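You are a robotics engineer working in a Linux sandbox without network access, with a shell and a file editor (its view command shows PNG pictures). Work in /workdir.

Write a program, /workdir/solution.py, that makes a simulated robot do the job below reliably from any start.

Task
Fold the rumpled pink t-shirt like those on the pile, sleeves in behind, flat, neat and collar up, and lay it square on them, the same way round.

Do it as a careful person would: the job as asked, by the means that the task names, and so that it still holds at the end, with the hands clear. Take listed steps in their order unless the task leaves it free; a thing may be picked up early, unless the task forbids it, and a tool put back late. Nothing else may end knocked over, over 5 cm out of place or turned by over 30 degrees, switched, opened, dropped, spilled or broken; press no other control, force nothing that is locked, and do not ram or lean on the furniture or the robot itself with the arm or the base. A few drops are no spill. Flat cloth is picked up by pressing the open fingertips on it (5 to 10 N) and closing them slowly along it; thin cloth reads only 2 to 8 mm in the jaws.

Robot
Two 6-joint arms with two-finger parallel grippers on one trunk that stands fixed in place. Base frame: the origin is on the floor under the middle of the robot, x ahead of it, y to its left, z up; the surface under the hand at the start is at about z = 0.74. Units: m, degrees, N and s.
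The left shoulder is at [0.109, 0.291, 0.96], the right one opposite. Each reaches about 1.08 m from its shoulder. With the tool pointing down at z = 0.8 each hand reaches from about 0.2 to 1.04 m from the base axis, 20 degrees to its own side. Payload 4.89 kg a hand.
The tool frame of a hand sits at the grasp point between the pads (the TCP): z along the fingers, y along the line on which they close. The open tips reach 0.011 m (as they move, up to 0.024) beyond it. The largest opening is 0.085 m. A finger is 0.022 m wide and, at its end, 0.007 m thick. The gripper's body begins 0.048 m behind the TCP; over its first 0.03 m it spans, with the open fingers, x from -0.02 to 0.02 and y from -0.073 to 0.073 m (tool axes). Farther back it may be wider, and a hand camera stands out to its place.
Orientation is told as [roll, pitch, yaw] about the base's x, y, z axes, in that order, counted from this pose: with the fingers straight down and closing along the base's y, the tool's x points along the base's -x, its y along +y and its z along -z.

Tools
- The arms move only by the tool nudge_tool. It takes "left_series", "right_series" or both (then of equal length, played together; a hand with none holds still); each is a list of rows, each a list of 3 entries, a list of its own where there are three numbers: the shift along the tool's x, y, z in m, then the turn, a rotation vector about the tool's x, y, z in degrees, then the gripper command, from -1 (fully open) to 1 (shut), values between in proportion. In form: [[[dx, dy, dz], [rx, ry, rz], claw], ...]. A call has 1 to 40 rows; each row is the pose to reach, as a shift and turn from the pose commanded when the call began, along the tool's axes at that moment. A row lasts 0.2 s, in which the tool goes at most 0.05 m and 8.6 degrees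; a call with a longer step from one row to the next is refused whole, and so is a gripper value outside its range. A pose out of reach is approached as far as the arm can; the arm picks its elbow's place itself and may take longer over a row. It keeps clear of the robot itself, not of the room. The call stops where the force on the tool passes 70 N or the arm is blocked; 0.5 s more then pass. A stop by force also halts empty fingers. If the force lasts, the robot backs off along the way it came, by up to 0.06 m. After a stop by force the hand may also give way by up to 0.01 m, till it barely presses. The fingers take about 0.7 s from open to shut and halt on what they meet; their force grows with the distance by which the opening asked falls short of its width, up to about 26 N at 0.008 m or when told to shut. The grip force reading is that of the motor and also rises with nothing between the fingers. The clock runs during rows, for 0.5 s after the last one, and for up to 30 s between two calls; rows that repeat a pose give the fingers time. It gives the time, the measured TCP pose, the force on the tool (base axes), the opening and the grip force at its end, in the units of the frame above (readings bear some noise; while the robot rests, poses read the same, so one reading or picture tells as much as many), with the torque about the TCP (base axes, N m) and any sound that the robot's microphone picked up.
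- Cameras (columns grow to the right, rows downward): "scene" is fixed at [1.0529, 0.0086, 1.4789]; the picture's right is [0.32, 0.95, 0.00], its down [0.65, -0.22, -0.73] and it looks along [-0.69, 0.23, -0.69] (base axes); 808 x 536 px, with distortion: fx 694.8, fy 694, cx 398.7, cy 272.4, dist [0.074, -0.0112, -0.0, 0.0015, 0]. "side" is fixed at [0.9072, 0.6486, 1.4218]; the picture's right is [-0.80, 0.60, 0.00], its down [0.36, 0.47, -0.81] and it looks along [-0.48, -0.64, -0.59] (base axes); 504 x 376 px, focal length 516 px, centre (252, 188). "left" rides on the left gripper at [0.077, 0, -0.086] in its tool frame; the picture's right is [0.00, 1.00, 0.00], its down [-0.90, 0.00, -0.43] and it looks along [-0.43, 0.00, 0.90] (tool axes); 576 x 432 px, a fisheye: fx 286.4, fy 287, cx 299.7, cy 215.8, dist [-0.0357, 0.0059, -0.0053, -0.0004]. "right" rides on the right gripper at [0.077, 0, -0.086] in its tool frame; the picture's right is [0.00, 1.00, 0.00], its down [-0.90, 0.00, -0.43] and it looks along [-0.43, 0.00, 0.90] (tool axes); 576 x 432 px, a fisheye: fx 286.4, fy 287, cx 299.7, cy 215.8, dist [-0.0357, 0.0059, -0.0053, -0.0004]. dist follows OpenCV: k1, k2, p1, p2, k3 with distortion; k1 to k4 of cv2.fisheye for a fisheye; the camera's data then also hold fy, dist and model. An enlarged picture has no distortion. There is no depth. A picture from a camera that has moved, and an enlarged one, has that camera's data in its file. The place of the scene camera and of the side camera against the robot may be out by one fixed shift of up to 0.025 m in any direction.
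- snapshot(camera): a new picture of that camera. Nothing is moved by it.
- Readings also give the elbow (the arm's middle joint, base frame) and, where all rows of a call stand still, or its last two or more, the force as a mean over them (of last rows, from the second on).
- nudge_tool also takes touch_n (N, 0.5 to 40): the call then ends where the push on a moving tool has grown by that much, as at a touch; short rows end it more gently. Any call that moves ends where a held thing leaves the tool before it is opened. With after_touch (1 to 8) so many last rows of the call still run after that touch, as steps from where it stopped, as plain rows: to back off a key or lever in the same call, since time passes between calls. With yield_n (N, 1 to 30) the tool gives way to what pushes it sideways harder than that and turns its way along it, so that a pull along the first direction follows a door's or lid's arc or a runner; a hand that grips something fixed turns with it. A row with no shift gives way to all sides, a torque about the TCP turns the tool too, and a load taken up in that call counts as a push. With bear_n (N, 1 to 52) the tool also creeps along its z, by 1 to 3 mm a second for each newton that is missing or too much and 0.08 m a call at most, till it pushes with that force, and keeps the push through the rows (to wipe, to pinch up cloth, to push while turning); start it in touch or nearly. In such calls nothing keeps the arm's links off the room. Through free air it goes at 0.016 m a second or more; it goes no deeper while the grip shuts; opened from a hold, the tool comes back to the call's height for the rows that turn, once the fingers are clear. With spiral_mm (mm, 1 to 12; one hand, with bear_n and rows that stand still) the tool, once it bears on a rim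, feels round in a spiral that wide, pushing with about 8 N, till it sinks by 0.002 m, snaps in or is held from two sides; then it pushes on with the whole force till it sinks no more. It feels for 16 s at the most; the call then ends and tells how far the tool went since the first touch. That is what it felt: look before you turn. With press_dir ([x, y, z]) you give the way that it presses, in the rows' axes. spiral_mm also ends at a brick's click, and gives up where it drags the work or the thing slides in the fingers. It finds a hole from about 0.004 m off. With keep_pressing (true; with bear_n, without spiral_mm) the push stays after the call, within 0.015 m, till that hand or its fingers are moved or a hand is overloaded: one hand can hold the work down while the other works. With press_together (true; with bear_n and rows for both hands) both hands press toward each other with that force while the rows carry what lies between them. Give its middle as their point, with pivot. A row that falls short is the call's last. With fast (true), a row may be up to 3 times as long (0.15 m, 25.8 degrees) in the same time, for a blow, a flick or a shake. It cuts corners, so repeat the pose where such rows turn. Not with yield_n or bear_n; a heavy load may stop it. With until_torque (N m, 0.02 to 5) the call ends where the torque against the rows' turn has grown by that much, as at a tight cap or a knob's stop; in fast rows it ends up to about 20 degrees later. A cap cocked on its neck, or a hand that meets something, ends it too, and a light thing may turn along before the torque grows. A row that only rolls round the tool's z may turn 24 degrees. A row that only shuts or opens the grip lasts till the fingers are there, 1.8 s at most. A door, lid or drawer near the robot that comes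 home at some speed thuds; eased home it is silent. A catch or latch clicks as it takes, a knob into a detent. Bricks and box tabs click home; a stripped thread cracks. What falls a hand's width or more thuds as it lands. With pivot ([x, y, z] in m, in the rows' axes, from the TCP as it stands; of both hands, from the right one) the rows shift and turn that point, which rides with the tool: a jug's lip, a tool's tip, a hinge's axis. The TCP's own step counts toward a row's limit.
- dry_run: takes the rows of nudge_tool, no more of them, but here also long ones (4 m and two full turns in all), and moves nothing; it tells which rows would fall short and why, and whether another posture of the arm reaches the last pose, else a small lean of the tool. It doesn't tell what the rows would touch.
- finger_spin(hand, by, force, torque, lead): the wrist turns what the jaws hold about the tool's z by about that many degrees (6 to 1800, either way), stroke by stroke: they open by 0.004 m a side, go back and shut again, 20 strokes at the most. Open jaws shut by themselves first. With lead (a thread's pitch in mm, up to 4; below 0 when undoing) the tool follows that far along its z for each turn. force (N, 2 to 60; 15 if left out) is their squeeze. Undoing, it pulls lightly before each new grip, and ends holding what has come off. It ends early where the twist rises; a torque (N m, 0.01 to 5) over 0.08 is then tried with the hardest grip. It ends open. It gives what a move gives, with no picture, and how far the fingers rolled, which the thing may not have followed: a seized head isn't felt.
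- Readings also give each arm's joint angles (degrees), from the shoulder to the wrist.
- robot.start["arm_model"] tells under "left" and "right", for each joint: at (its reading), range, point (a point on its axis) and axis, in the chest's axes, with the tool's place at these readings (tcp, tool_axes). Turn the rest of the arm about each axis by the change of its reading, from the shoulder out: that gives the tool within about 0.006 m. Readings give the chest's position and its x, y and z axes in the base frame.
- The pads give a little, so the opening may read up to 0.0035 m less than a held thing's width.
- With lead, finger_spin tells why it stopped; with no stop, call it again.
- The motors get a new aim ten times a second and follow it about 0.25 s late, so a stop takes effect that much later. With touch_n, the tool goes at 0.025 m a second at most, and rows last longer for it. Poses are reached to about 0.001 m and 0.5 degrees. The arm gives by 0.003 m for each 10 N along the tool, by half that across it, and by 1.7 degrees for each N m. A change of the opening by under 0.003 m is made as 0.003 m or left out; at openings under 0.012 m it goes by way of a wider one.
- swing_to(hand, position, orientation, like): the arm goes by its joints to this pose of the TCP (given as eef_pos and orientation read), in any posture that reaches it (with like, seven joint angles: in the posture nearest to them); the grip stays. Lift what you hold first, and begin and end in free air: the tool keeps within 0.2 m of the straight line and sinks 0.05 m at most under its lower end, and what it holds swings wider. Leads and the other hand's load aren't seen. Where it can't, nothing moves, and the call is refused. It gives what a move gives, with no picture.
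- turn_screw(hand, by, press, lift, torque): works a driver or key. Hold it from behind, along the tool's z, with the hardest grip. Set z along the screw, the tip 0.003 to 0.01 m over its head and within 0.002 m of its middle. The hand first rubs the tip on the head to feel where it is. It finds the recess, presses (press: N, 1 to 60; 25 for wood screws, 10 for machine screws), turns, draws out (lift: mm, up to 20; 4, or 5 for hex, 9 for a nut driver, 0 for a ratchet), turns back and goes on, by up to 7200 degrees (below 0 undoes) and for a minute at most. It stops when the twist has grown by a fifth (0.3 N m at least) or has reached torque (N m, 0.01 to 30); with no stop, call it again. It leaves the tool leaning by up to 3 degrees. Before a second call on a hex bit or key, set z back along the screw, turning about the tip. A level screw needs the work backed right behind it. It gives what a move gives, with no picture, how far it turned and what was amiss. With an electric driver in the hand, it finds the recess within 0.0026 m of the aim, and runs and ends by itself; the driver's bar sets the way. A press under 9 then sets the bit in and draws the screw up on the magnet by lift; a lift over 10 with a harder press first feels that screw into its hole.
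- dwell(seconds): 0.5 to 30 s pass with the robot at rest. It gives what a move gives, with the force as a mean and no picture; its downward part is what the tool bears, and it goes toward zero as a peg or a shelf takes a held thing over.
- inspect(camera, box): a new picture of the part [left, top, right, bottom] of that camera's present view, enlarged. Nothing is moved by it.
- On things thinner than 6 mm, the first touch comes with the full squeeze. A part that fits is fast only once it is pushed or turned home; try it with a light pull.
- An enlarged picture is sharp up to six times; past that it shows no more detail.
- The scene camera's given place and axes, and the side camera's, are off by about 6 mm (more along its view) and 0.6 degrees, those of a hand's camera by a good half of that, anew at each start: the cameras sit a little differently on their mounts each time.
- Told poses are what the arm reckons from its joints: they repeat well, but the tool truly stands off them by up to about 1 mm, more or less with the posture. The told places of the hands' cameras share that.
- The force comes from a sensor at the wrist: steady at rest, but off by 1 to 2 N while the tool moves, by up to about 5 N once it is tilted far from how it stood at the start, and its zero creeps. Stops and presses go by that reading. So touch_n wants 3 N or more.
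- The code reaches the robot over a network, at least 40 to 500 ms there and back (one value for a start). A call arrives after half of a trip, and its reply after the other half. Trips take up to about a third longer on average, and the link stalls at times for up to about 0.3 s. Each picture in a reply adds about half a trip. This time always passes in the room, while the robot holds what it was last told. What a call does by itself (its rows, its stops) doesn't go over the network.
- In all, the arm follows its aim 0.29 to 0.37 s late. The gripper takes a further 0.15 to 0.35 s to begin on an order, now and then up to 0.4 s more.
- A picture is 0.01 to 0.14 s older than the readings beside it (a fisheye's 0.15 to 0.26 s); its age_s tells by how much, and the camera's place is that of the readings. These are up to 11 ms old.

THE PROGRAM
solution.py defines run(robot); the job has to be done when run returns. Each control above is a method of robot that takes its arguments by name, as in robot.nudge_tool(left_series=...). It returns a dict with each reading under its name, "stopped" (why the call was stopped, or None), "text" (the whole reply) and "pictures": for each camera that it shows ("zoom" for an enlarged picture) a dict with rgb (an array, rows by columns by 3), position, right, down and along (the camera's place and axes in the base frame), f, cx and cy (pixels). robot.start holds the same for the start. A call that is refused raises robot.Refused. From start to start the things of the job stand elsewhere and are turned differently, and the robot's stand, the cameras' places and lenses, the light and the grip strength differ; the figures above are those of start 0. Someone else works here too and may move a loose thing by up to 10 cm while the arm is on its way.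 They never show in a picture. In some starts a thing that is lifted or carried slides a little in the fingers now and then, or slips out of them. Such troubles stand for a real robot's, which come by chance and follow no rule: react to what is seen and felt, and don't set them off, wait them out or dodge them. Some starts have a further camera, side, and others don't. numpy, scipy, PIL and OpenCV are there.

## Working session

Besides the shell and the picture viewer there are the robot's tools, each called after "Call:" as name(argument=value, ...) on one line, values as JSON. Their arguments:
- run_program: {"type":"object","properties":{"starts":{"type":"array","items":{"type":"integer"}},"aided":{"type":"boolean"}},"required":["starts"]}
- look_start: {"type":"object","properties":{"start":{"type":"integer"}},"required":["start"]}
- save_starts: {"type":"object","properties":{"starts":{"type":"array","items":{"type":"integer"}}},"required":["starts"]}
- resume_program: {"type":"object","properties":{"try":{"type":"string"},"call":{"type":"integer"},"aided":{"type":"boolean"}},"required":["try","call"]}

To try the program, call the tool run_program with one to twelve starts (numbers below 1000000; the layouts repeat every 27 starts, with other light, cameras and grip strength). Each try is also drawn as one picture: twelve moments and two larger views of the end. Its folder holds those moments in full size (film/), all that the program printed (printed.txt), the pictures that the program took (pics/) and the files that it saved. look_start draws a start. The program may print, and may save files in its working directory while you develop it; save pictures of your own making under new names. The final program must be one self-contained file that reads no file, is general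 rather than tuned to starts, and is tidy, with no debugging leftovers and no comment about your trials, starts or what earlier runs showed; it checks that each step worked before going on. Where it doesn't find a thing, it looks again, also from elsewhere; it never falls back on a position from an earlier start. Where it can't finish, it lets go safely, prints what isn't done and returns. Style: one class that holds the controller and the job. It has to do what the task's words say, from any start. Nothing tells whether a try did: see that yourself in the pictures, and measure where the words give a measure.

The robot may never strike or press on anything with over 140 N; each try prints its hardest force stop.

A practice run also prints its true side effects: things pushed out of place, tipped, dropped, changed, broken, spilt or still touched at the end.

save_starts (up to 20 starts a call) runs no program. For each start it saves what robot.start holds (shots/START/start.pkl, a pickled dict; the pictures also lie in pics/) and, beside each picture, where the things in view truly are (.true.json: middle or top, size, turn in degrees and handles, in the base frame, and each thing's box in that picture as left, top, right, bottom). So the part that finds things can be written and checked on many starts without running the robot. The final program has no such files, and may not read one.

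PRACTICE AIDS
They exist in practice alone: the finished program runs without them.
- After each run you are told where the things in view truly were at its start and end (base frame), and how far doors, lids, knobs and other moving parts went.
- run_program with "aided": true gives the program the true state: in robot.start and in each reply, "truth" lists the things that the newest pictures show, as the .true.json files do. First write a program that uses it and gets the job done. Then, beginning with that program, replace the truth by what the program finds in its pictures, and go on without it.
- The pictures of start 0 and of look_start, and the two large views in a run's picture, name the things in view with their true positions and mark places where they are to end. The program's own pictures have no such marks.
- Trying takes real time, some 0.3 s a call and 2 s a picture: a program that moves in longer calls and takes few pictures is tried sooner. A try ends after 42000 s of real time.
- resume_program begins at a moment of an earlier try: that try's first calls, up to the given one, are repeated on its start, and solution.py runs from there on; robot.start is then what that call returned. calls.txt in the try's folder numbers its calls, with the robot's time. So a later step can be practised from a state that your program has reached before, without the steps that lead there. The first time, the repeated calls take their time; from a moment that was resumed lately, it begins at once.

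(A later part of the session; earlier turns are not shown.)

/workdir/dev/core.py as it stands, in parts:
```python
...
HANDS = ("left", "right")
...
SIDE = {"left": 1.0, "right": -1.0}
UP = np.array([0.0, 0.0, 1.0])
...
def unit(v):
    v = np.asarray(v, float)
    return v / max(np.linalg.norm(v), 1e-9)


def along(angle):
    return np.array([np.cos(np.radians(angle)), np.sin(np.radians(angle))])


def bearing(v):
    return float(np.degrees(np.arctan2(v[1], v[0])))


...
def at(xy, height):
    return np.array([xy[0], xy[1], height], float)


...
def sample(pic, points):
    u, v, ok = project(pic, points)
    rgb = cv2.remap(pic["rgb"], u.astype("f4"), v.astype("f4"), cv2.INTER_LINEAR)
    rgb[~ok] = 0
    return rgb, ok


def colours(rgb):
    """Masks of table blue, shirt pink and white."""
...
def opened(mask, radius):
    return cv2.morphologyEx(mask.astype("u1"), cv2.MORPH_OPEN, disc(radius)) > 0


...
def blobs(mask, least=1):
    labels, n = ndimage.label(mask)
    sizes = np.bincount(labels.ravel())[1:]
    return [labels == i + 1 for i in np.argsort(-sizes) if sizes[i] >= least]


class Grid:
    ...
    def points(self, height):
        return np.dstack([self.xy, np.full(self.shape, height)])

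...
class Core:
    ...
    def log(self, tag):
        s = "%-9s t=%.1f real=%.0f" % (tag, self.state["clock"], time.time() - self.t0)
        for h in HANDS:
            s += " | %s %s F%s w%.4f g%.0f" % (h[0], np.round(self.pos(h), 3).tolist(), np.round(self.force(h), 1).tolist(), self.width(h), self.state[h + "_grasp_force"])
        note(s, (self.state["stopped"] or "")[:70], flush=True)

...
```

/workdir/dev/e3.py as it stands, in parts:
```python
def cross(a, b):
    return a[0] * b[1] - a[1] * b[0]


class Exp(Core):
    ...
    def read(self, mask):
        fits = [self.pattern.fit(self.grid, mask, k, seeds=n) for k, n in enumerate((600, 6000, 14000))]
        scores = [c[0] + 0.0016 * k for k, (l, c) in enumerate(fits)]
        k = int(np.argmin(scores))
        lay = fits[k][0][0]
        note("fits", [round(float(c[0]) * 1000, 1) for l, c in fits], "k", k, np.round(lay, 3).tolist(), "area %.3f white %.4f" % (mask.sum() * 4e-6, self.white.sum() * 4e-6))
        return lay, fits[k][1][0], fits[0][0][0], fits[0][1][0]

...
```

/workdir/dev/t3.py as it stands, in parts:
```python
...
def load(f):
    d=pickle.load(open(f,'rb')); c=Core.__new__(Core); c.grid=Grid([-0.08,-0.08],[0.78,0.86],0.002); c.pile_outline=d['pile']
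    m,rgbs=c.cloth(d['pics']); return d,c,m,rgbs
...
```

```bash
cd /workdir; cat > dev/cal.py <<'E'
import pickle,re,numpy as np,sys
sys.path.insert(0,'/workdir/dev')
from core import *
def links(hand,p,R,opening=0.045):
    S=np.array([0.06,0.42*SIDE[hand],0.22]); z=R[:,2]
    wrist=p-0.242*z; w=wrist-S
    e=at(along(bearing(w)+SIDE[hand]*np.degrees(np.arcsin(min(1,0.134/np.hypot(*w[:2]))))),0)
    n=-SIDE[hand]*np.cross(UP,e); a=unit(np.cross(z,np.cross(UP,e)))
    w2=wrist-0.1*a; w1=w2-0.134*n; c=w1-S; d=np.linalg.norm(c)
    x=(d*d+0.425**2-0.392**2)/(2*d); up=unit(np.cross(c,np.cross(UP,c)))
    E=S+x*c/d+np.sqrt(max(0.425**2-x*x,0))*up
    return dict(upper=(S+.138*n,E+.138*n,.055),elbow=(E+.16*n,E-.02*n,.06),fore=(E,w1,.04),w1=(w1-.03*n,w2,.042),w2=(w2-.04*a,wrist,.042),w3=(wrist-.04*z,p-.09*z,.042),
      grip=(p-.06*z-.035*R[:,1],p-.06*z+.035*R[:,1],.03),fing=(p+.01*z-.022*R[:,1],p+.01*z+.022*R[:,1],.012),cam=(p+R@[.04,0,-.11],p+R@[.077,0,-.1],.03))
def seg(A,B):
    t=np.linspace(0,1,12)[:,None]; P=A[0]+t*(A[1]-A[0]); d=B[1]-B[0]
    s=np.clip((P-B[0])@d/(d@d),0,1)[:,None]
    return np.linalg.norm(P-B[0]-s*d,axis=1).min()-A[2]-B[2]
def gap(l,r):
    L,Rr=links('left',*l),links('right',*r)
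    return min((seg(L[i],Rr[j]),i,j) for i in L for j in Rr)
if __name__=='__main__':
  hit=[];free=[];body=[]
  for f in ('006_start0','006_start2','007_start1'):
    for rows,t in pickle.load(open(f'runs/{f}/dry.pkl','rb')):
        t=t['text']; m=sorted((int(k),why,h) for h,k,why in re.findall(r'(\w+) hand would.*?\(row (\d+): ([^;(]*)',t))
        if not m: free.append(min(gap(rows['left'][k],rows['right'][k]) for k in range(3,40,4)))
        elif 'other' in m[0][1]: k=m[0][0]-1; hit.append(gap(rows['left'][k],rows['right'][k]))
        elif 'body' in m[0][1]:
            k=m[0][0]-1; h=m[0][2]; L=links(h,*rows[h][k]); p,R=rows[h][k]
            own=min((seg(L[i],L[j]),i,j) for i in ('grip','cam','fing') for j in ('upper','fore','w1'))
            body.append((h,np.round(p,2),np.round(p-.242*R[:,2],2),np.round(L['w1'][0],2),np.round(L['w2'][0],2),np.round(L['cam'][1],2),round(own[0],3),own[1:]))
  import collections
  B=collections.defaultdict(list)
  for g,i,j in hit: B[tuple(sorted((i,j)))].append(round(g*1000))
  for k,v in B.items(): print(k,sorted(v))
  print('free',[(round(g*1000),i,j) for g,i,j in sorted(free)[:40]])
  for b in body: print(*b)
E
python3 dev/cal.py
```

```text
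('w2', 'w3') [-22, -21, -20, -19, -18, -18, -18, -17, -17, -16, -16, -16, -16, -15, -15, -15, -15, -14, -14, -13, -12, -12, -12, -12, -12, -11, -11, -11, -10, -10, -10, -10, -10, -10, -9, -9, -9, -9, -8, -8, -8, -8, -8, -7]
('cam', 'w3') [-71, -68, -67, -63, -62, -62, -60, -50, -49, -48, -45, -44, -38, -37, -37, -37, -31, -31, -31, -29, -28, -25, -25, -21, -20, -20, -16, -14]
('w3', 'w3') [-24, -24, -23, -22, -19, -19, -19, -18, -17, -16, -16, -15, -15, -14, -14, -13, -12, -12, -12, -12, -10, -10, -10, -10, -10, -9, -9, -9, -8, -8, -8, -4, -1]
('fore', 'w3') [0]
('grip', 'w3') [-43, -38, -25, -25, -18, -16]
('cam', 'cam') [-58, -43, -36, -32]
('cam', 'grip') [-53, -48, -29, -27, -26, -24, -14]
('elbow', 'w3') [-2]
('elbow', 'w2') [-5]
('grip', 'grip') [-58, -56, -50, -30, -29, -26, -18, -18]
('w2', 'w2') [-12, -9, -6, -6]
('cam', 'w2') [-20]
('elbow', 'w1') [-6]
('w1', 'w3') [-6]
free [(-83, 'w3', 'w1'), (-82, 'w1', 'w3'), (-82, 'w3', 'w2'), (-80, 'w3', 'w3'), (-79, 'w3', 'w3'), (-79, 'w1', 'w2'), (-79, 'w3', 'w3'), (-78, 'w3', 'w3'), (-78, 'w3', 'w1'), (-77, 'w2', 'w3'), (-75, 'w3', 'w2'), (-73, 'w3', 'w2'), (-73, 'w2', 'w3'), (-72, 'w1', 'w3'), (-72, 'w2', 'w2'), (-71, 'cam', 'w3'), (-71, 'w2', 'w3'), (-69, 'w1', 'w2'), (-68, 'cam', 'w3'), (-65, 'w2', 'w3'), (-63, 'w3', 'w3'), (-63, 'w3', 'cam'), (-62, 'w3', 'w2'), (-61, 'w3', 'cam'), (-61, 'w2', 'w3'), (-61, 'w3', 'w2'), (-61, 'w2', 'w3'), (-61, 'w3', 'w3'), (-60, 'w2', 'w3'), (-59, 'w3', 'w3'), (-56, 'cam', 'w3'), (-53, 'w3', 'cam'), (-52, 'w3', 'cam'), (-52, 'w3', 'w2'), (-51, 'w3', 'grip'), (-50, 'w2', 'w3'), (-50, 'w3', 'cam'), (-50, 'grip', 'grip'), (-49, 'cam', 'w3'), (-49, 'w3', 'w2')]
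left [0.24 0.29 0.28] [0.21 0.36 0.51] [0.04 0.44 0.52] [0.1  0.28 0.52] [0.22 0.25 0.4 ] -0.005 ('grip', 'upper')
right [ 0.36 -0.4   0.1 ] [ 0.3  -0.48  0.32] [ 0.11 -0.52  0.33] [ 0.2  -0.38  0.33] [ 0.27 -0.46  0.16] 0.091 ('cam', 'w1')
left [0.28 0.32 0.09] [0.28 0.35 0.33] [0.14 0.47 0.34] [0.14 0.31 0.34] [0.21 0.31 0.2 ] 0.026 ('cam', 'upper')
left [0.35 0.26 0.13] [0.29 0.35 0.34] [0.15 0.48 0.33] [0.16 0.31 0.32] [0.3  0.36 0.18] 0.095 ('cam', 'w1')
right [ 0.22 -0.32  0.07] [ 0.29 -0.42  0.28] [ 0.13 -0.5   0.33] [ 0.19 -0.35  0.35] [ 0.23 -0.3   0.2 ] 0.011 ('cam', 'upper')
left [0.17 0.22 0.08] [0.17 0.11 0.3 ] [0.23 0.29 0.33] [0.08 0.2  0.35] [0.18 0.24 0.21] 0.052 ('cam', 'w1')
left [0.29 0.4  0.07] [0.3  0.43 0.31] [0.12 0.5  0.32] [0.19 0.35 0.32] [0.22 0.4  0.17] 0.04 ('cam', 'upper')
right [0.18 0.02 0.06] [ 0.08 -0.03  0.28] [ 0.19 -0.18  0.24] [ 0.03 -0.15  0.23] [ 0.07 -0.03  0.12] 0.08 ('cam', 'w1')
left [0.32 0.34 0.16] [0.22 0.24 0.36] [0.17 0.43 0.33] [0.09 0.27 0.32] [0.21 0.3  0.21] 0.063 ('cam', 'w1')
right [ 0.25 -0.35  0.19] [ 0.24 -0.35  0.44] [ 0.09 -0.46  0.44] [ 0.11 -0.3   0.44] [ 0.17 -0.34  0.29] 0.019 ('cam', 'upper')
left [0.26 0.21 0.11] [0.13 0.16 0.31] [0.18 0.35 0.29] [0.03 0.26 0.28] [0.18 0.12 0.17] 0.101 ('cam', 'w1')
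right [ 0.26 -0.42  0.11] [ 0.27 -0.44  0.35] [ 0.08 -0.49  0.36] [ 0.17 -0.34  0.36] [ 0.19 -0.45  0.21] 0.04 ('grip', 'upper')
right [ 0.34 -0.34  0.12] [ 0.28 -0.34  0.35] [ 0.14 -0.47  0.33] [ 0.15 -0.3   0.31] [ 0.35 -0.27  0.22] 0.104 ('cam', 'w1')
left [0.29 0.42 0.4 ] [0.22 0.38 0.63] [0.05 0.45 0.6 ] [0.12 0.3  0.58] [0.29 0.33 0.49] 0.09 ('cam', 'w1')
left [0.33 0.36 0.29] [0.25 0.4  0.52] [0.07 0.47 0.5 ] [0.14 0.31 0.49] [0.32 0.3  0.41] 0.093 ('cam', 'w1')
left [0.28 0.3  0.04] [0.3  0.31 0.28] [0.19 0.46 0.29] [0.16 0.3  0.29] [0.28 0.23 0.14] 0.092 ('cam', 'w1')
right [ 0.19 -0.03  0.08] [ 0.18 -0.03  0.32] [ 0.25 -0.21  0.32] [ 0.1  -0.14  0.32] [ 0.15 -0.1   0.17] 0.071 ('cam', 'w1')
right [ 0.26 -0.44  0.1 ] [ 0.27 -0.46  0.34] [ 0.08 -0.49  0.35] [ 0.18 -0.35  0.35] [ 0.19 -0.43  0.2 ] 0.022 ('cam', 'upper')
left [0.16 0.02 0.09] [0.09 0.03 0.32] [0.2  0.18 0.31] [0.03 0.15 0.3 ] [ 0.07 -0.02  0.17] 0.104 ('cam', 'w1')
left [0.18 0.43 0.23] [0.28 0.43 0.45] [0.1  0.49 0.48] [0.17 0.34 0.5 ] [0.15 0.43 0.36] 0.032 ('fing', 'upper')
left [0.3  0.24 0.13] [0.23 0.26 0.36] [0.16 0.44 0.33] [0.09 0.28 0.31] [0.19 0.25 0.2 ] 0.071 ('cam', 'w1')
left [0.16 0.2  0.24] [0.1  0.28 0.47] [0.04 0.45 0.44] [-0.03  0.3   0.42] [0.17 0.3  0.32] -0.047 ('cam', 'upper')
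right [ 0.25 -0.34  0.1 ] [ 0.27 -0.36  0.34] [ 0.12 -0.48  0.35] [ 0.14 -0.31  0.35] [ 0.25 -0.43  0.19] 0.053 ('grip', 'upper')
right [ 0.35 -0.36  0.2 ] [ 0.24 -0.4   0.41] [ 0.06 -0.46  0.39] [ 0.14 -0.31  0.38] [ 0.34 -0.31  0.32] 0.066 ('grip', 'upper')
right [ 0.26 -0.17  0.13] [ 0.2  -0.23  0.36] [ 0.17 -0.41  0.33] [ 0.07 -0.27  0.32] [ 0.16 -0.21  0.2 ] 0.071 ('cam', 'w1')
left [0.24 0.38 0.22] [0.24 0.38 0.47] [0.07 0.46 0.47] [0.13 0.3  0.46] [0.21 0.45 0.32] 0.032 ('grip', 'upper')
left [0.3  0.35 0.33] [0.26 0.43 0.55] [0.08 0.48 0.56] [0.16 0.33 0.57] [0.27 0.45 0.39] 0.093 ('fing', 'upper')
right [0.18 0.02 0.07] [ 0.2  -0.02  0.31] [ 0.27 -0.2   0.3 ] [ 0.12 -0.13  0.3 ] [ 0.2  -0.07  0.16] 0.08 ('cam', 'w1')
left [0.28 0.35 0.12] [0.31 0.48 0.32] [0.13 0.53 0.37] [0.22 0.39 0.39] [0.31 0.34 0.24] 0.026 ('grip', 'upper')
left [0.28 0.45 0.13] [0.27 0.44 0.37] [0.08 0.48 0.36] [0.17 0.34 0.36] [0.21 0.41 0.22] 0.017 ('cam', 'upper')
right [ 0.28 -0.3   0.38] [ 0.24 -0.41  0.6 ] [ 0.06 -0.46  0.62] [ 0.14 -0.31  0.63] [ 0.21 -0.3   0.48] 0.071 ('cam', 'w1')
right [ 0.28 -0.4   0.39] [ 0.16 -0.34  0.59] [-0.02 -0.37  0.54] [ 0.09 -0.24  0.52] [ 0.2  -0.44  0.48] -0.016 ('fing', 'upper')
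left [0.22 0.33 0.22] [0.24 0.33 0.47] [0.09 0.46 0.47] [0.1  0.29 0.47] [0.21 0.41 0.32] 0.033 ('grip', 'upper')
right [ 0.22 -0.31  0.19] [ 0.18 -0.3   0.43] [ 0.06 -0.45  0.41] [ 0.05 -0.28  0.4 ] [ 0.16 -0.25  0.28] 0.018 ('cam', 'upper')
```

```bash
cd /workdir; python3 - <<'E'
import sys; sys.path.insert(0,'dev')
from cal import *
n=0
for f in ('006_start0','006_start2'):
    for rows,t in pickle.load(open(f'runs/{f}/dry.pkl','rb')):
        if 'would' in t['text'] and 'row' in t['text'] and '(row' in t['text']: continue
        G=[gap(rows['left'][k],rows['right'][k]) for k in range(3,40,4)]
        if min(G)[0]<-0.03:
            n+=1
            if n<12: print(t['text'][:100],[round(g[0]*1000) for g in G],min(G)[1:],np.round(rows['left'][-1][0],2),np.round(rows['right'][-1][0],2))
print(n)
E
```

```text
every row is in reach [402, 365, 285, 214, 153, 100, 51, 15, -11, -38] ('cam', 'w3') [ 0.65 -0.17  0.03] [ 0.68 -0.2   0.03]
every row is in reach [390, 337, 253, 183, 134, 92, 52, 14, -25, -62] ('w3', 'w2') [0.61 0.29 0.03] [0.57 0.14 0.03]
every row is in reach [397, 364, 314, 267, 220, 162, 105, 47, -9, -39] ('grip', 'grip') [ 0.6  -0.06  0.03] [ 0.67 -0.09  0.03]
every row is in reach [399, 365, 309, 242, 176, 116, 57, 1, -37, -43] ('cam', 'w3') [0.71 0.2  0.03] [0.61 0.2  0.03]
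every row is in reach [399, 331, 250, 191, 156, 105, 58, 18, -3, -33] ('w3', 'cam') [0.63 0.05 0.12] [ 0.53 -0.03  0.12]
every row is in reach [395, 344, 250, 164, 87, 40, -3, -22, -32, -46] ('cam', 'grip') [0.51 0.26 0.03] [0.49 0.16 0.03]
every row is in reach [393, 320, 234, 157, 91, 35, 11, -25, -61, -36] ('w3', 'w2') [ 0.51 -0.08  0.03] [0.66 0.   0.03]
every row is in reach [397, 356, 286, 225, 175, 121, 68, 19, -15, -43] ('cam', 'w3') [0.49 0.03 0.09] [ 0.47 -0.01  0.09]
every row is in reach [398, 353, 272, 204, 148, 90, 33, -14, -34, -30] ('cam', 'cam') [ 0.5  -0.01  0.03] [ 0.63 -0.02  0.03]
every row is in reach [397, 351, 294, 236, 179, 118, 58, 8, -40, -79] ('w3', 'w3') [0.61 0.11 0.03] [0.55 0.15 0.03]
every row is in reach [397, 341, 276, 232, 207, 151, 100, 58, 7, -39] ('grip', 'grip') [ 0.7  -0.03  0.03] [ 0.77 -0.01  0.03]
47
```

```bash
cd /workdir; python3 - <<'E'
import sys,glob,re; sys.path.insert(0,'dev')
from cal import *
for n in (0,1,2,3,4,6,9,13,14,22,25):
    d=pickle.load(open(f'runs/005_start{n}/k07_state.pkl','rb')) if n!=22 else pickle.load(open(f'runs/005_start{n}/k11_state.pkl','rb'))
    g=Grid([0.02,0.02],[0.7,0.54],0.001); cs=[]
    for p in d['pics']:
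        m=colours(sample(p,g.points(0.005))[0]); m=blobs(ndimage.binary_fill_holes(opened(m[1],3)))[0]; cs.append((g.xy[m].mean(0),m))
    k=d['keys'][:2,:2]; out=[]
    for c,m in cs:
        pts=g.xy[m]; o=[]
        for i in (0,1):
            a=unit(k[i]-k[1-i]); b=np.array([-a[1],a[0]]); b*=np.sign(b@(k[i]-c)); near=pts[np.linalg.norm(pts-k[i],axis=1)<0.05]
            o.append(np.percentile(near@a,99.5)*a+np.percentile(near@b,99.5)*b)
        out.append(np.round((np.mean(o,0)-k.mean(0))*1000))
    print(n,'L-R centroid mm',np.round((cs[0][0]-cs[1][0])*1000,1),'hem mid err',out, open(f'runs/005_start{n}/log.txt').read().split('table ')[1].split('\n')[0], re.findall(r'level \w+ (\S{7})',open(f'runs/005_start{n}/log.txt').read()))
# own-arm clearance at the limit
vals=[];free=[]
def own(h,p,R):
    L=links(h,p,R); return min((round(seg(L[i],L['upper'])*1000),i) for i in ('w2','w3','grip','fing'))
for f in ('006_start0','006_start2','007_start1'):
    for rows,t in pickle.load(open(f'runs/{f}/dry.pkl','rb')):
        t=t['text']; m=sorted((int(k),why,h) for h,k,why in re.findall(r'(\w+) hand would.*?\(row (\d+): ([^;(]*)',t))
        if m and 'body' in m[0][1]: vals.append(own(m[0][2],*rows[m[0][2]][m[0][0]-1]))
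        if not m: free+= [own(h,*rows[h][-1]) for h in HANDS]
print(sorted(vals)); print(sorted(free)[:20])
E
```

```text
0 L-R centroid mm [2.5 4. ] hem mid err [array([1., 2.]), array([ 1., -2.])] [ 0.44  -0.184  0.74 ] 0.0 heap [0.121 0.335] pile [0.148 0.692] span 0.596 ['0.00029', '-3.2715']
1 L-R centroid mm [ -1.8 -10.5] hem mid err [array([ 3., -8.]), array([4., 2.])] [ 0.496 -0.128  0.74 ] 0.0 heap [0.21  0.362] pile [0.162 0.696] span 0.588 ['0.00061', '0.00011']
2 L-R centroid mm [2.2 3.1] hem mid err [array([-2., -4.]), array([-7., -9.])] [ 0.536 -0.328  0.74 ] 0.0 heap [0.158 0.284] pile [0.169 0.714] span 0.612 ['0.00010', '3.72840']
3 L-R centroid mm [-9.9  0. ] hem mid err [array([-9., -2.]), array([ 1., -4.])] [ 0.281 -0.326  0.74 ] -0.5 heap [0.151 0.394] pile [0.163 0.623] span 0.504 ['0.00061', '0.00063']
4 L-R centroid mm [ 4.1 -3.1] hem mid err [array([5., 0.]), array([3., 3.])] [ 0.492 -0.524  0.74 ] 0.0 heap [0.158 0.363] pile [0.169 0.698] span 0.604 ['0.00028', '0.00022']
6 L-R centroid mm [-6.6 -7.8] hem mid err [array([ 15., -11.]), array([22., -5.])] [ 0.436 -0.328  0.74 ] 0.0 heap [0.221 0.311] pile [0.176 0.683] span 0.584 ['0.00071', '0.00069']
9 L-R centroid mm [ 0.8 -9.5] hem mid err [array([  9., -44.]), array([ 14., -41.])] [ 0.288 -0.324  0.74 ] 0.0 heap [0.151 0.302] pile [0.179 0.649] span 0.556 ['0.00056', '0.00042']
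13 L-R centroid mm [-5.2 -7.8] hem mid err [array([15., 35.]), array([18., 36.])] [ 0.492 -0.228  0.74 ] 0.0 heap [0.126 0.397] pile [0.165 0.63 ] span 0.532 ['0.00083', '0.00042']
14 L-R centroid mm [-0.6  8. ] hem mid err [array([1., 6.]), array([2., 1.])] [ 0.592 -0.276  0.74 ] 0.0 heap [0.178 0.345] pile [0.149 0.637] span 0.544 ['-0.0004', '-0.0001']
22 L-R centroid mm [-2.9 -9.3] hem mid err [array([ 6., -3.]), array([ 6., 11.])] [ 0.192 -0.324  0.74 ] 0.0 heap [0.132 0.404] pile [0.144 0.664] span 0.564 ['0.00031', '0.00086']
25 L-R centroid mm [-3. -5.] hem mid err [array([10., -3.]), array([11., -1.])] [ 0.296 -0.324  0.74 ] 0.0 heap [0.167 0.316] pile [0.135 0.703] span 0.604 ['0.00049', '0.00013']
[(-49, 'w3'), (-16, 'fing'), (-7, 'w2'), (-6, 'w2'), (-5, 'grip'), (-3, 'w2'), (-1, 'w2'), (-1, 'w2'), (2, 'w2'), (2, 'w2'), (2, 'w2'), (3, 'w2'), (3, 'w2'), (7, 'w2'), (10, 'w2'), (16, 'w2'), (17, 'w2'), (20, 'w2'), (26, 'grip'), (30, 'w2'), (32, 'fing'), (32, 'grip'), (33, 'grip'), (33, 'grip'), (58, 'grip'), (84, 'w2'), (93, 'fing'), (99, 'grip'), (114, 'fing'), (118, 'w2'), (120, 'w2'), (131, 'w2'), (141, 'w2'), (160, 'fing')]
[(-79, 'grip'), (6, 'fing'), (17, 'w2'), (21, 'w2'), (24, 'w2'), (27, 'w2'), (28, 'w2'), (39, 'w2'), (43, 'w2'), (47, 'w2'), (52, 'fing'), (53, 'w2'), (56, 'w2'), (58, 'w2'), (59, 'w2'), (64, 'w2'), (64, 'w2'), (67, 'w2'), (71, 'w2'), (73, 'w2')]
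```

```bash
cd /workdir; ls; ls dev; wc -l dev/*.py; cat mk.sh; cat dev/core.py
```

```text
dev
mk.sh
pics
runs
shots
solution.py
start0
cal.py
core.py
e1.py
e2.py
e3.py
e4.py
fake.py
fake2.py
fit.py
geo.py
hi.py
hi2.py
ids.txt
lib.py
mont.py
reach.py
st.py
t1.py
t2.py
t3.py
   37 dev/cal.py
  359 dev/core.py
   16 dev/e1.py
  134 dev/e2.py
  471 dev/e3.py
   35 dev/e4.py
   32 dev/fake.py
   29 dev/fake2.py
  117 dev/fit.py
   21 dev/geo.py
   12 dev/hi.py
   13 dev/hi2.py
   71 dev/lib.py
   16 dev/mont.py
   15 dev/reach.py
   14 dev/st.py
   33 dev/t1.py
    9 dev/t2.py
   27 dev/t3.py
 1461 total
#!/bin/bash
cd /workdir; (cat dev/core.py; echo -n "IDS = "; cat dev/ids.txt; cat "$@") > solution.py
import time
import pickle


def note(*a, **k):
    with open("log.txt", "a") as f:
        print(*a, file=f)


import cv2
import numpy as np
from scipy import ndimage
from scipy.spatial.transform import Rotation

HANDS = ("left", "right")
OTHER = {"left": "right", "right": "left"}
SIDE = {"left": 1.0, "right": -1.0}
UP = np.array([0.0, 0.0, 1.0])
DOWN = np.diag([-1.0, 1.0, -1.0])
CAMERA = np.array([0.077, 0.0, -0.086])
OPEN = 0.085


def unit(v):
    v = np.asarray(v, float)
    return v / max(np.linalg.norm(v), 1e-9)


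def along(angle):
    return np.array([np.cos(np.radians(angle)), np.sin(np.radians(angle))])


def bearing(v):
    return float(np.degrees(np.arctan2(v[1], v[0])))


def wrap(angle, period=360.0):
    return (angle + period / 2) % period - period / 2


def at(xy, height):
    return np.array([xy[0], xy[1], height], float)


def turn(axis, angle):
    return Rotation.from_rotvec(unit(axis) * angle, degrees=True).as_matrix()


def attitude(yaw, lean=0.0, toward=None):
    """Tool axes: fingers down, turned by yaw, then their tips swung by `lean` toward a bearing."""
    d = along(yaw if toward is None else toward)
    return turn([d[1], -d[0], 0.0], lean) @ turn(UP, yaw) @ DOWN


def tip_length(opening):
    """How far the fingertips stand out beyond the TCP at this opening."""
    s = opening / 0.114 - 0.1045
    return 0.011 + 0.057 * (np.sqrt(1 - s * s) - 0.766)


def project(pic, points):
    d = np.asarray(points, float) - pic["position"]
    x, y, z = d @ pic["right"], d @ pic["down"], d @ pic["along"]
    if pic.get("model") == "fisheye":
        k = pic["dist"]
        r = np.maximum(np.hypot(x, y), 1e-9)
        t = np.arctan2(r, z)
        q = t * t
        s = t * (1 + q * (k[0] + q * (k[1] + q * (k[2] + q * k[3])))) / r
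        u, v, ok = x * s, y * s, t < 1.0
    else:
        ok = z > 0.02
        u, v = x / np.where(ok, z, 1.0), y / np.where(ok, z, 1.0)
    u = u * pic["f"] + pic["cx"]
    v = v * pic.get("fy", pic["f"]) + pic["cy"]
    rows, cols = pic["rgb"].shape[:2]
    return u, v, ok & (u > 1) & (v > 1) & (u < cols - 2) & (v < rows - 2)


def sample(pic, points):
    u, v, ok = project(pic, points)
    rgb = cv2.remap(pic["rgb"], u.astype("f4"), v.astype("f4"), cv2.INTER_LINEAR)
    rgb[~ok] = 0
    return rgb, ok


def colours(rgb):
    """Masks of table blue, shirt pink and white."""
    r, g, b = np.moveaxis(cv2.GaussianBlur(rgb.astype("f4"), (0, 0), 0.7), -1, 0)
    blue = (b - r > 0.05 * b + 2) & (g > r) & (b > 60) & (r > 0.35 * b)
    pink = (r > 70) & (g > 0.3 * r) & (b > 0.86 * g) & (r > b) & ((r - g > 0.22 * r) | ((r > 200) & (r - g > 12) & (b > g - 8)))
    white = (np.minimum(np.minimum(r, g), b) > 185) & ~blue & ~pink & (b > g - 22)
    return blue, pink, white


def disc(radius):
    return cv2.getStructuringElement(cv2.MORPH_ELLIPSE, (2 * radius + 1, 2 * radius + 1))


def opened(mask, radius):
    return cv2.morphologyEx(mask.astype("u1"), cv2.MORPH_OPEN, disc(radius)) > 0


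def closed(mask, radius):
    return cv2.morphologyEx(mask.astype("u1"), cv2.MORPH_CLOSE, disc(radius)) > 0


def grown(mask, radius):
    return cv2.dilate(mask.astype("u1"), disc(radius)) > 0


def blobs(mask, least=1):
    labels, n = ndimage.label(mask)
    sizes = np.bincount(labels.ravel())[1:]
    return [labels == i + 1 for i in np.argsort(-sizes) if sizes[i] >= least]


class Grid:
    def __init__(self, low, high, cell):
        self.low, self.cell = np.asarray(low, float), cell
        self.shape = tuple(np.ceil((np.asarray(high) - self.low) / cell).astype(int))
        self.xy = self.low + cell * np.moveaxis(np.indices(self.shape), 0, -1)

    def points(self, height):
        return np.dstack([self.xy, np.full(self.shape, height)])

    def index(self, xy):
        return (np.asarray(xy) - self.low) / self.cell

    def fill(self, polygon):
        mask = np.zeros(self.shape, "u1")
        cv2.fillPoly(mask, [np.round(self.index(polygon)[:, ::-1] * 16).astype("i4")], 1, shift=4)
        return mask > 0


class Core:
    def __init__(self, robot):
        self.robot = robot
        self.state = robot.start
        self.origin = np.array([0.0, 0.0, 0.74])
        self.axes = np.eye(3)
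        self.grip = {h: OPEN if self.width(h) > 0.08 else 0.0 if self.width(h) < 0.015 else self.width(h) for h in HANDS}
        self.level = dict.fromkeys(HANDS, 0.0)
        self.t0 = time.time()
        self.saved = 0

    def local(self, p):
        return self.axes.T @ (np.asarray(p, float) - self.origin)

    def pos(self, hand):
        return self.local(self.state[hand + "_eef_pos"])

    def rot(self, hand):
        return self.axes.T @ Rotation.from_euler("xyz", self.state[hand + "_orientation"], degrees=True).as_matrix() @ DOWN

    def width(self, hand):
        return self.state[hand + "_grip_width"]

    def force(self, hand):
        return self.axes.T @ np.asarray(self.state[hand + "_force"], float)

    def shoulder(self, hand):
        return self.local(np.add(self.state["chest position"], [0.06, 0.42 * SIDE[hand], 0.0]))

    def heading(self, hand, xy):
        w = np.asarray(xy)[:2] - self.shoulder(hand)[:2]
        return bearing(w) + SIDE[hand] * np.degrees(np.arcsin(min(1.0, 0.134 / np.linalg.norm(w))))

    def slack(self, hand, p, R):
        """How much reach the arm has to spare at this pose; below zero it is out of reach."""
        wrist = p - 0.242 * R[:, 2]
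        e = at(along(self.heading(hand, wrist)), 0.0)
        a = np.cross(R[:, 2], np.cross(UP, e))
        if np.linalg.norm(a) < 0.35:
            return -1.0
        a = unit(a)
        if abs(np.arctan2(R[:, 1] @ a, -R[:, 0] @ a)) > np.radians(168):
            return -1.0
        c = wrist - 0.1 * a - self.shoulder(hand)
        span = np.hypot(c @ e, c[2])
        return min(0.812 - span, span - 0.16)

    def log(self, tag):
        s = "%-9s t=%.1f real=%.0f" % (tag, self.state["clock"], time.time() - self.t0)
        for h in HANDS:
            s += " | %s %s F%s w%.4f g%.0f" % (h[0], np.round(self.pos(h), 3).tolist(), np.round(self.force(h), 1).tolist(), self.width(h), self.state[h + "_grasp_force"])
        note(s, (self.state["stopped"] or "")[:70], flush=True)

    def move(self, ways, speed=0.22, tag="", **options):
        """Take each hand through its waypoints (position, axes, opening, least rows); None keeps a value."""
        fast = speed > 0.24
        now = {h: (self.pos(h), self.rot(h), self.grip[h]) for h in ways}
        paths = {h: [] for h in ways}
        for k in range(max(map(len, ways.values()))):
            goal, n = {}, 1
            for h, way in ways.items():
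                given = (tuple(way[k] if k < len(way) else ()) + (None,) * 4)[:4]
                p, R, w = (a if b is None else b for a, b in zip(now[h], given))
                spin = Rotation.from_matrix(now[h][1].T @ R).as_rotvec()
                goal[h] = (p, R, w, spin)
                n = max(n, given[3] or 1, np.linalg.norm(p - now[h][0]) / (0.2 * speed), np.degrees(np.linalg.norm(spin)) / (18.0 if fast else 8.0))
            n = int(np.ceil(n - 1e-6))
            for h, (p, R, w, spin) in goal.items():
                p0, R0, w0 = now[h]
                for s in np.arange(1, n + 1) / n:
                    paths[h].append((p0 + s * (p - p0), R0 @ Rotation.from_rotvec(s * spin).as_matrix(), w0 + s * (w - w0)))
                now[h] = (p, R, w)
        count = len(next(iter(paths.values())))
        if fast:
            options["fast"] = True
        for first in range(0, count, 40):
            series = {}
            for h, path in paths.items():
                p0, R0 = self.pos(h), self.rot(h)
                series[h + "_series"] = [[(R0.T @ (p - p0)).tolist(), Rotation.from_matrix(R0.T @ R).as_rotvec(degrees=True).tolist(),
                                          float(np.clip(1 - 2 * w / OPEN, -1, 1))] for p, R, w in path[first:first + 40]]
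                self.grip[h] = path[first:first + 40][-1][2]
            self.state = self.robot.nudge_tool(**series, **options)
            self.log(tag)
            off = max(np.linalg.norm(self.pos(h) - path[first:first + 40][-1][0]) for h, path in paths.items())
            if off > 0.012 and not options.get("touch_n"):
                note("   SHORT %.3f" % off, [l for l in self.state["text"].split("\n") if (":" not in l[:28] or "stopped" in l) and "joints allow" not in l])
            if self.state["stopped"] or off > 0.03:
                return False
        return True

    def picture(self, camera, box=None):
        if box is None:
            pic = self.robot.snapshot(camera=camera)["pictures"][camera]
        else:
            pic = self.robot.inspect(camera=camera, box=box)["pictures"]["zoom"]
        return self.localised(pic)

    def localised(self, pic):
        pic = dict(pic, position=self.local(pic["position"]))
        for k in ("right", "down", "along"):
            pic[k] = self.axes.T @ np.asarray(pic[k], float)
        return pic

    def survey(self):
        self.move({h: [(np.array([0.42, 0.28 * SIDE[h] + 0.04, 0.54]), attitude(0, 3), OPEN)] for h in HANDS}, speed=0.35, tag="survey")
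        pics = [self.picture(h) for h in HANDS]
        return self.read_table(pics)

    def read_table(self, pics):
        grid = Grid([0.1, -0.9], [1.25, 0.95], 0.004)
        views = [colours(sample(p, grid.points(0.0))[0]) for p in pics]
        blue = opened(np.any([v[0] for v in views], 0), 2)
        table = blobs(blue)[0]
        hull = grid.fill(cv2.convexHull(grid.xy[table].astype("f4"))[:, 0])
        raised = [colours(sample(p, grid.points(0.03))[0]) for p in pics]
        pink = np.any([v[1] for v in raised], 0) & ~np.any([v[0] for v in raised], 0) & hull
        white = np.any([v[2] for v in raised], 0) & ~np.any([v[0] for v in raised], 0) & hull
        fabric = opened(ndimage.binary_fill_holes(closed(pink, 1) | (white & grown(opened(pink, 2), 8))), 3)
        for radius in range(8, 20):
            cores = blobs(opened(fabric, radius), 600)[:2]
            if len(cores) == 2:
                break
        gaps = [ndimage.distance_transform_edt(~m) for m in cores]
        things = [fabric & (gaps[i] < np.minimum(gaps[1 - i], 0.45 * radius)) for i in (0, 1)]
        things.sort(key=lambda m: m.sum() ** 2 / np.prod(cv2.minAreaRect(np.argwhere(m).astype("f4"))[1]))
        heap, pile = (grid.xy[m].mean(0) for m in things)
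        rim = grid.xy[grown(table, 1) & ~table & ~cv2.erode(hull.astype("u1"), disc(3)).astype(bool)]
        def sharpness(a):
            return sum((np.bincount(np.round((rim @ along(a + q) + 2) / 0.004).astype(int)) ** 2).sum() for q in (0, 90))
        angle = max(np.arange(0, 90, 0.5), key=sharpness)
        angle = bearing(pile - heap) - 90 + wrap(angle - bearing(pile - heap), 90)
        R = turn(UP, angle)
        uv = grid.xy[table] @ R[:2, :2]
        heap, pile = heap @ R[:2, :2], pile @ R[:2, :2]
        near = np.percentile(uv[abs(uv[:, 1] - heap[1]) < 0.2, 0], 0.1)
        right = np.percentile(uv[abs(uv[:, 0] - heap[0]) < 0.2, 1], 0.1)
        corner = np.array([near, right])
        self.origin = self.origin + R @ at(corner, 0.0)
        self.axes = R
        self.heap, self.pile = heap - corner, pile - corner
        outline = cv2.convexHull((grid.xy[things[1]] @ R[:2, :2] - corner).astype("f4"))[:, 0]
        self.pile_outline = outline
        self.bare = grid.xy[cv2.erode((table & ~pink).astype("u1"), disc(16)) > 0][::7] @ R[:2, :2] - corner
        self.span = float(outline[:, 1].min())
        self.grid = Grid([-0.08, -0.08], [0.78, 0.86], 0.002)
        note("table", np.round(self.origin, 3), angle, "heap", np.round(self.heap, 3), "pile", np.round(self.pile, 3), "span %.3f" % self.span)

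    def cloth(self, pics, height=0.004):
        """Top view and mask of the loose shirt."""
        g = self.grid
        seen = [sample(p, g.points(height)) for p in pics]
        views = [colours(s[0]) for s in seen]
        blue, pink, white = (np.any([v[i] for v in views], 0) for i in range(3))
        on_table = (g.xy > 0.002).all(-1)
        fabric = ndimage.binary_fill_holes(opened(closed((pink | (white & on_table)) & ~blue, 2), 2))
        pile = g.fill(self.pile_outline)
        for p in pics:
            eye = p["position"]
            pile |= g.fill(eye[:2] + (self.pile_outline - eye[:2]) * (eye[2] - height) / (eye[2] - 0.05)) & (g.xy[..., 1] > self.pile_outline[:, 1].min())
        self.fabric = fabric
        parts = blobs(opened(fabric & ~grown(pile, 5), 3), 300)[:4]
        mask = max(parts, key=lambda m: (m & pink).sum()) if parts else np.zeros(g.shape, bool)
        mask = grown(mask, 3) & fabric
        self.white = mask & np.any([v[2] for v in views], 0) & ~pink
        return mask, [s[0] for s in seen]

    def truth(self):
        for t in self.state.get("truth", []):
            if t["name"] == "pink t-shirt":
                return np.array([self.local(p) for p in t["own_corners"] + [t["neck"]]]), t["lies_open"]
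        return None, None

    def keep(self, tag, pics, mask=None, rgbs=(), marks=()):
        keys, lies = self.truth()
        note("  keep", self.saved, tag, lies, None if keys is None else np.round(keys, 3).tolist(), flush=True)
        pickle.dump(dict(pics=pics, keys=keys, lies=lies, tag=tag, origin=self.origin, axes=self.axes, pile=self.pile_outline,
                         hands={h: (self.pos(h), self.rot(h), self.width(h)) for h in HANDS}), open("k%02d_%s.pkl" % (self.saved, tag), "wb"))
        if mask is not None:
            out = []
            for rgb in rgbs:
                im = rgb.copy()
                im[grown(mask, 1) & ~mask] = (0, 255, 0)
                for m in marks:
                    cv2.circle(im, tuple(int(c) for c in self.grid.index(m[:2])[::-1]), 4, (0, 0, 0), -1)
                if keys is not None:
                    for k, c in zip(keys, [(255, 0, 0), (255, 128, 0), (0, 0, 255), (0, 200, 255), (255, 255, 0)]):
                        cv2.circle(im, tuple(int(c) for c in self.grid.index(k[:2])[::-1]), 3, c, -1)
                out.append(im[::-1, ::-1])
            cv2.imwrite("k%02d_%s.jpg" % (self.saved, tag), np.hstack(out)[..., ::-1])
        self.saved += 1

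    def eye(self, hand, place, target, yaw=None, ahead=10.0):
        """Tool pose that puts the hand's camera at `place`, with `target` in the clear part of its picture."""
        d = np.asarray(target, float) - place
        yaw = bearing(d) if yaw is None else yaw
        R = attitude(yaw, np.degrees(np.arctan2(d[:2] @ along(yaw), -d[2])) - ahead)
        return place - R @ CAMERA, R

    def overlook(self, hand, target, height=0.55, aside=0.2):
        """The nearest thing to a straight-down view of target that the arm reaches."""
        yaw = 0.5 * bearing(self.axes[0, :2]) - 8 * SIDE[hand]
        for back in np.arange(0.04, 0.6, 0.02):
            place = at(target - back * along(yaw) + aside * SIDE[hand] * along(yaw + 90), height)
            p, R = self.eye(hand, place, at(target, 0.0), yaw, 10.0)
            if self.slack(hand, p, R) > 0.015:
                break
        return p, R

    def reachable(self, hand, p, yaw, margin=0.015, most=75):
        """Tool axes with this yaw and the least outward lean with which the arm reaches p."""
        toward = bearing(p[:2] - self.shoulder(hand)[:2])
        leans = [attitude(yaw, lean, toward) for lean in range(0, most + 1, 3)]
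        return next((R for R in leans if self.slack(hand, p, R) > margin), max(leans, key=lambda R: self.slack(hand, p, R)))

    def feel_table(self, spots):
        for h, xy in spots.items():
            R = attitude(self.heading(h, xy))
            p = self.pos(h)
            self.move({h: [(at(xy, 0.2), R, 0.05), (at(xy, 0.04),)]}, speed=0.35, tag="feel")
            self.move({h: [(at(xy, 0.0),)]}, speed=0.02, touch_n=5, tag="feel")
            self.level[h] = self.pos(h)[2] + 0.0003 * self.force(h)[2] - tip_length(0.05)
            note("level", h, self.level[h])
            self.move({h: [(at(xy, 0.2),), (p, attitude(bearing(self.axes[0, :2])), OPEN)]}, speed=0.35, tag="feel")
```

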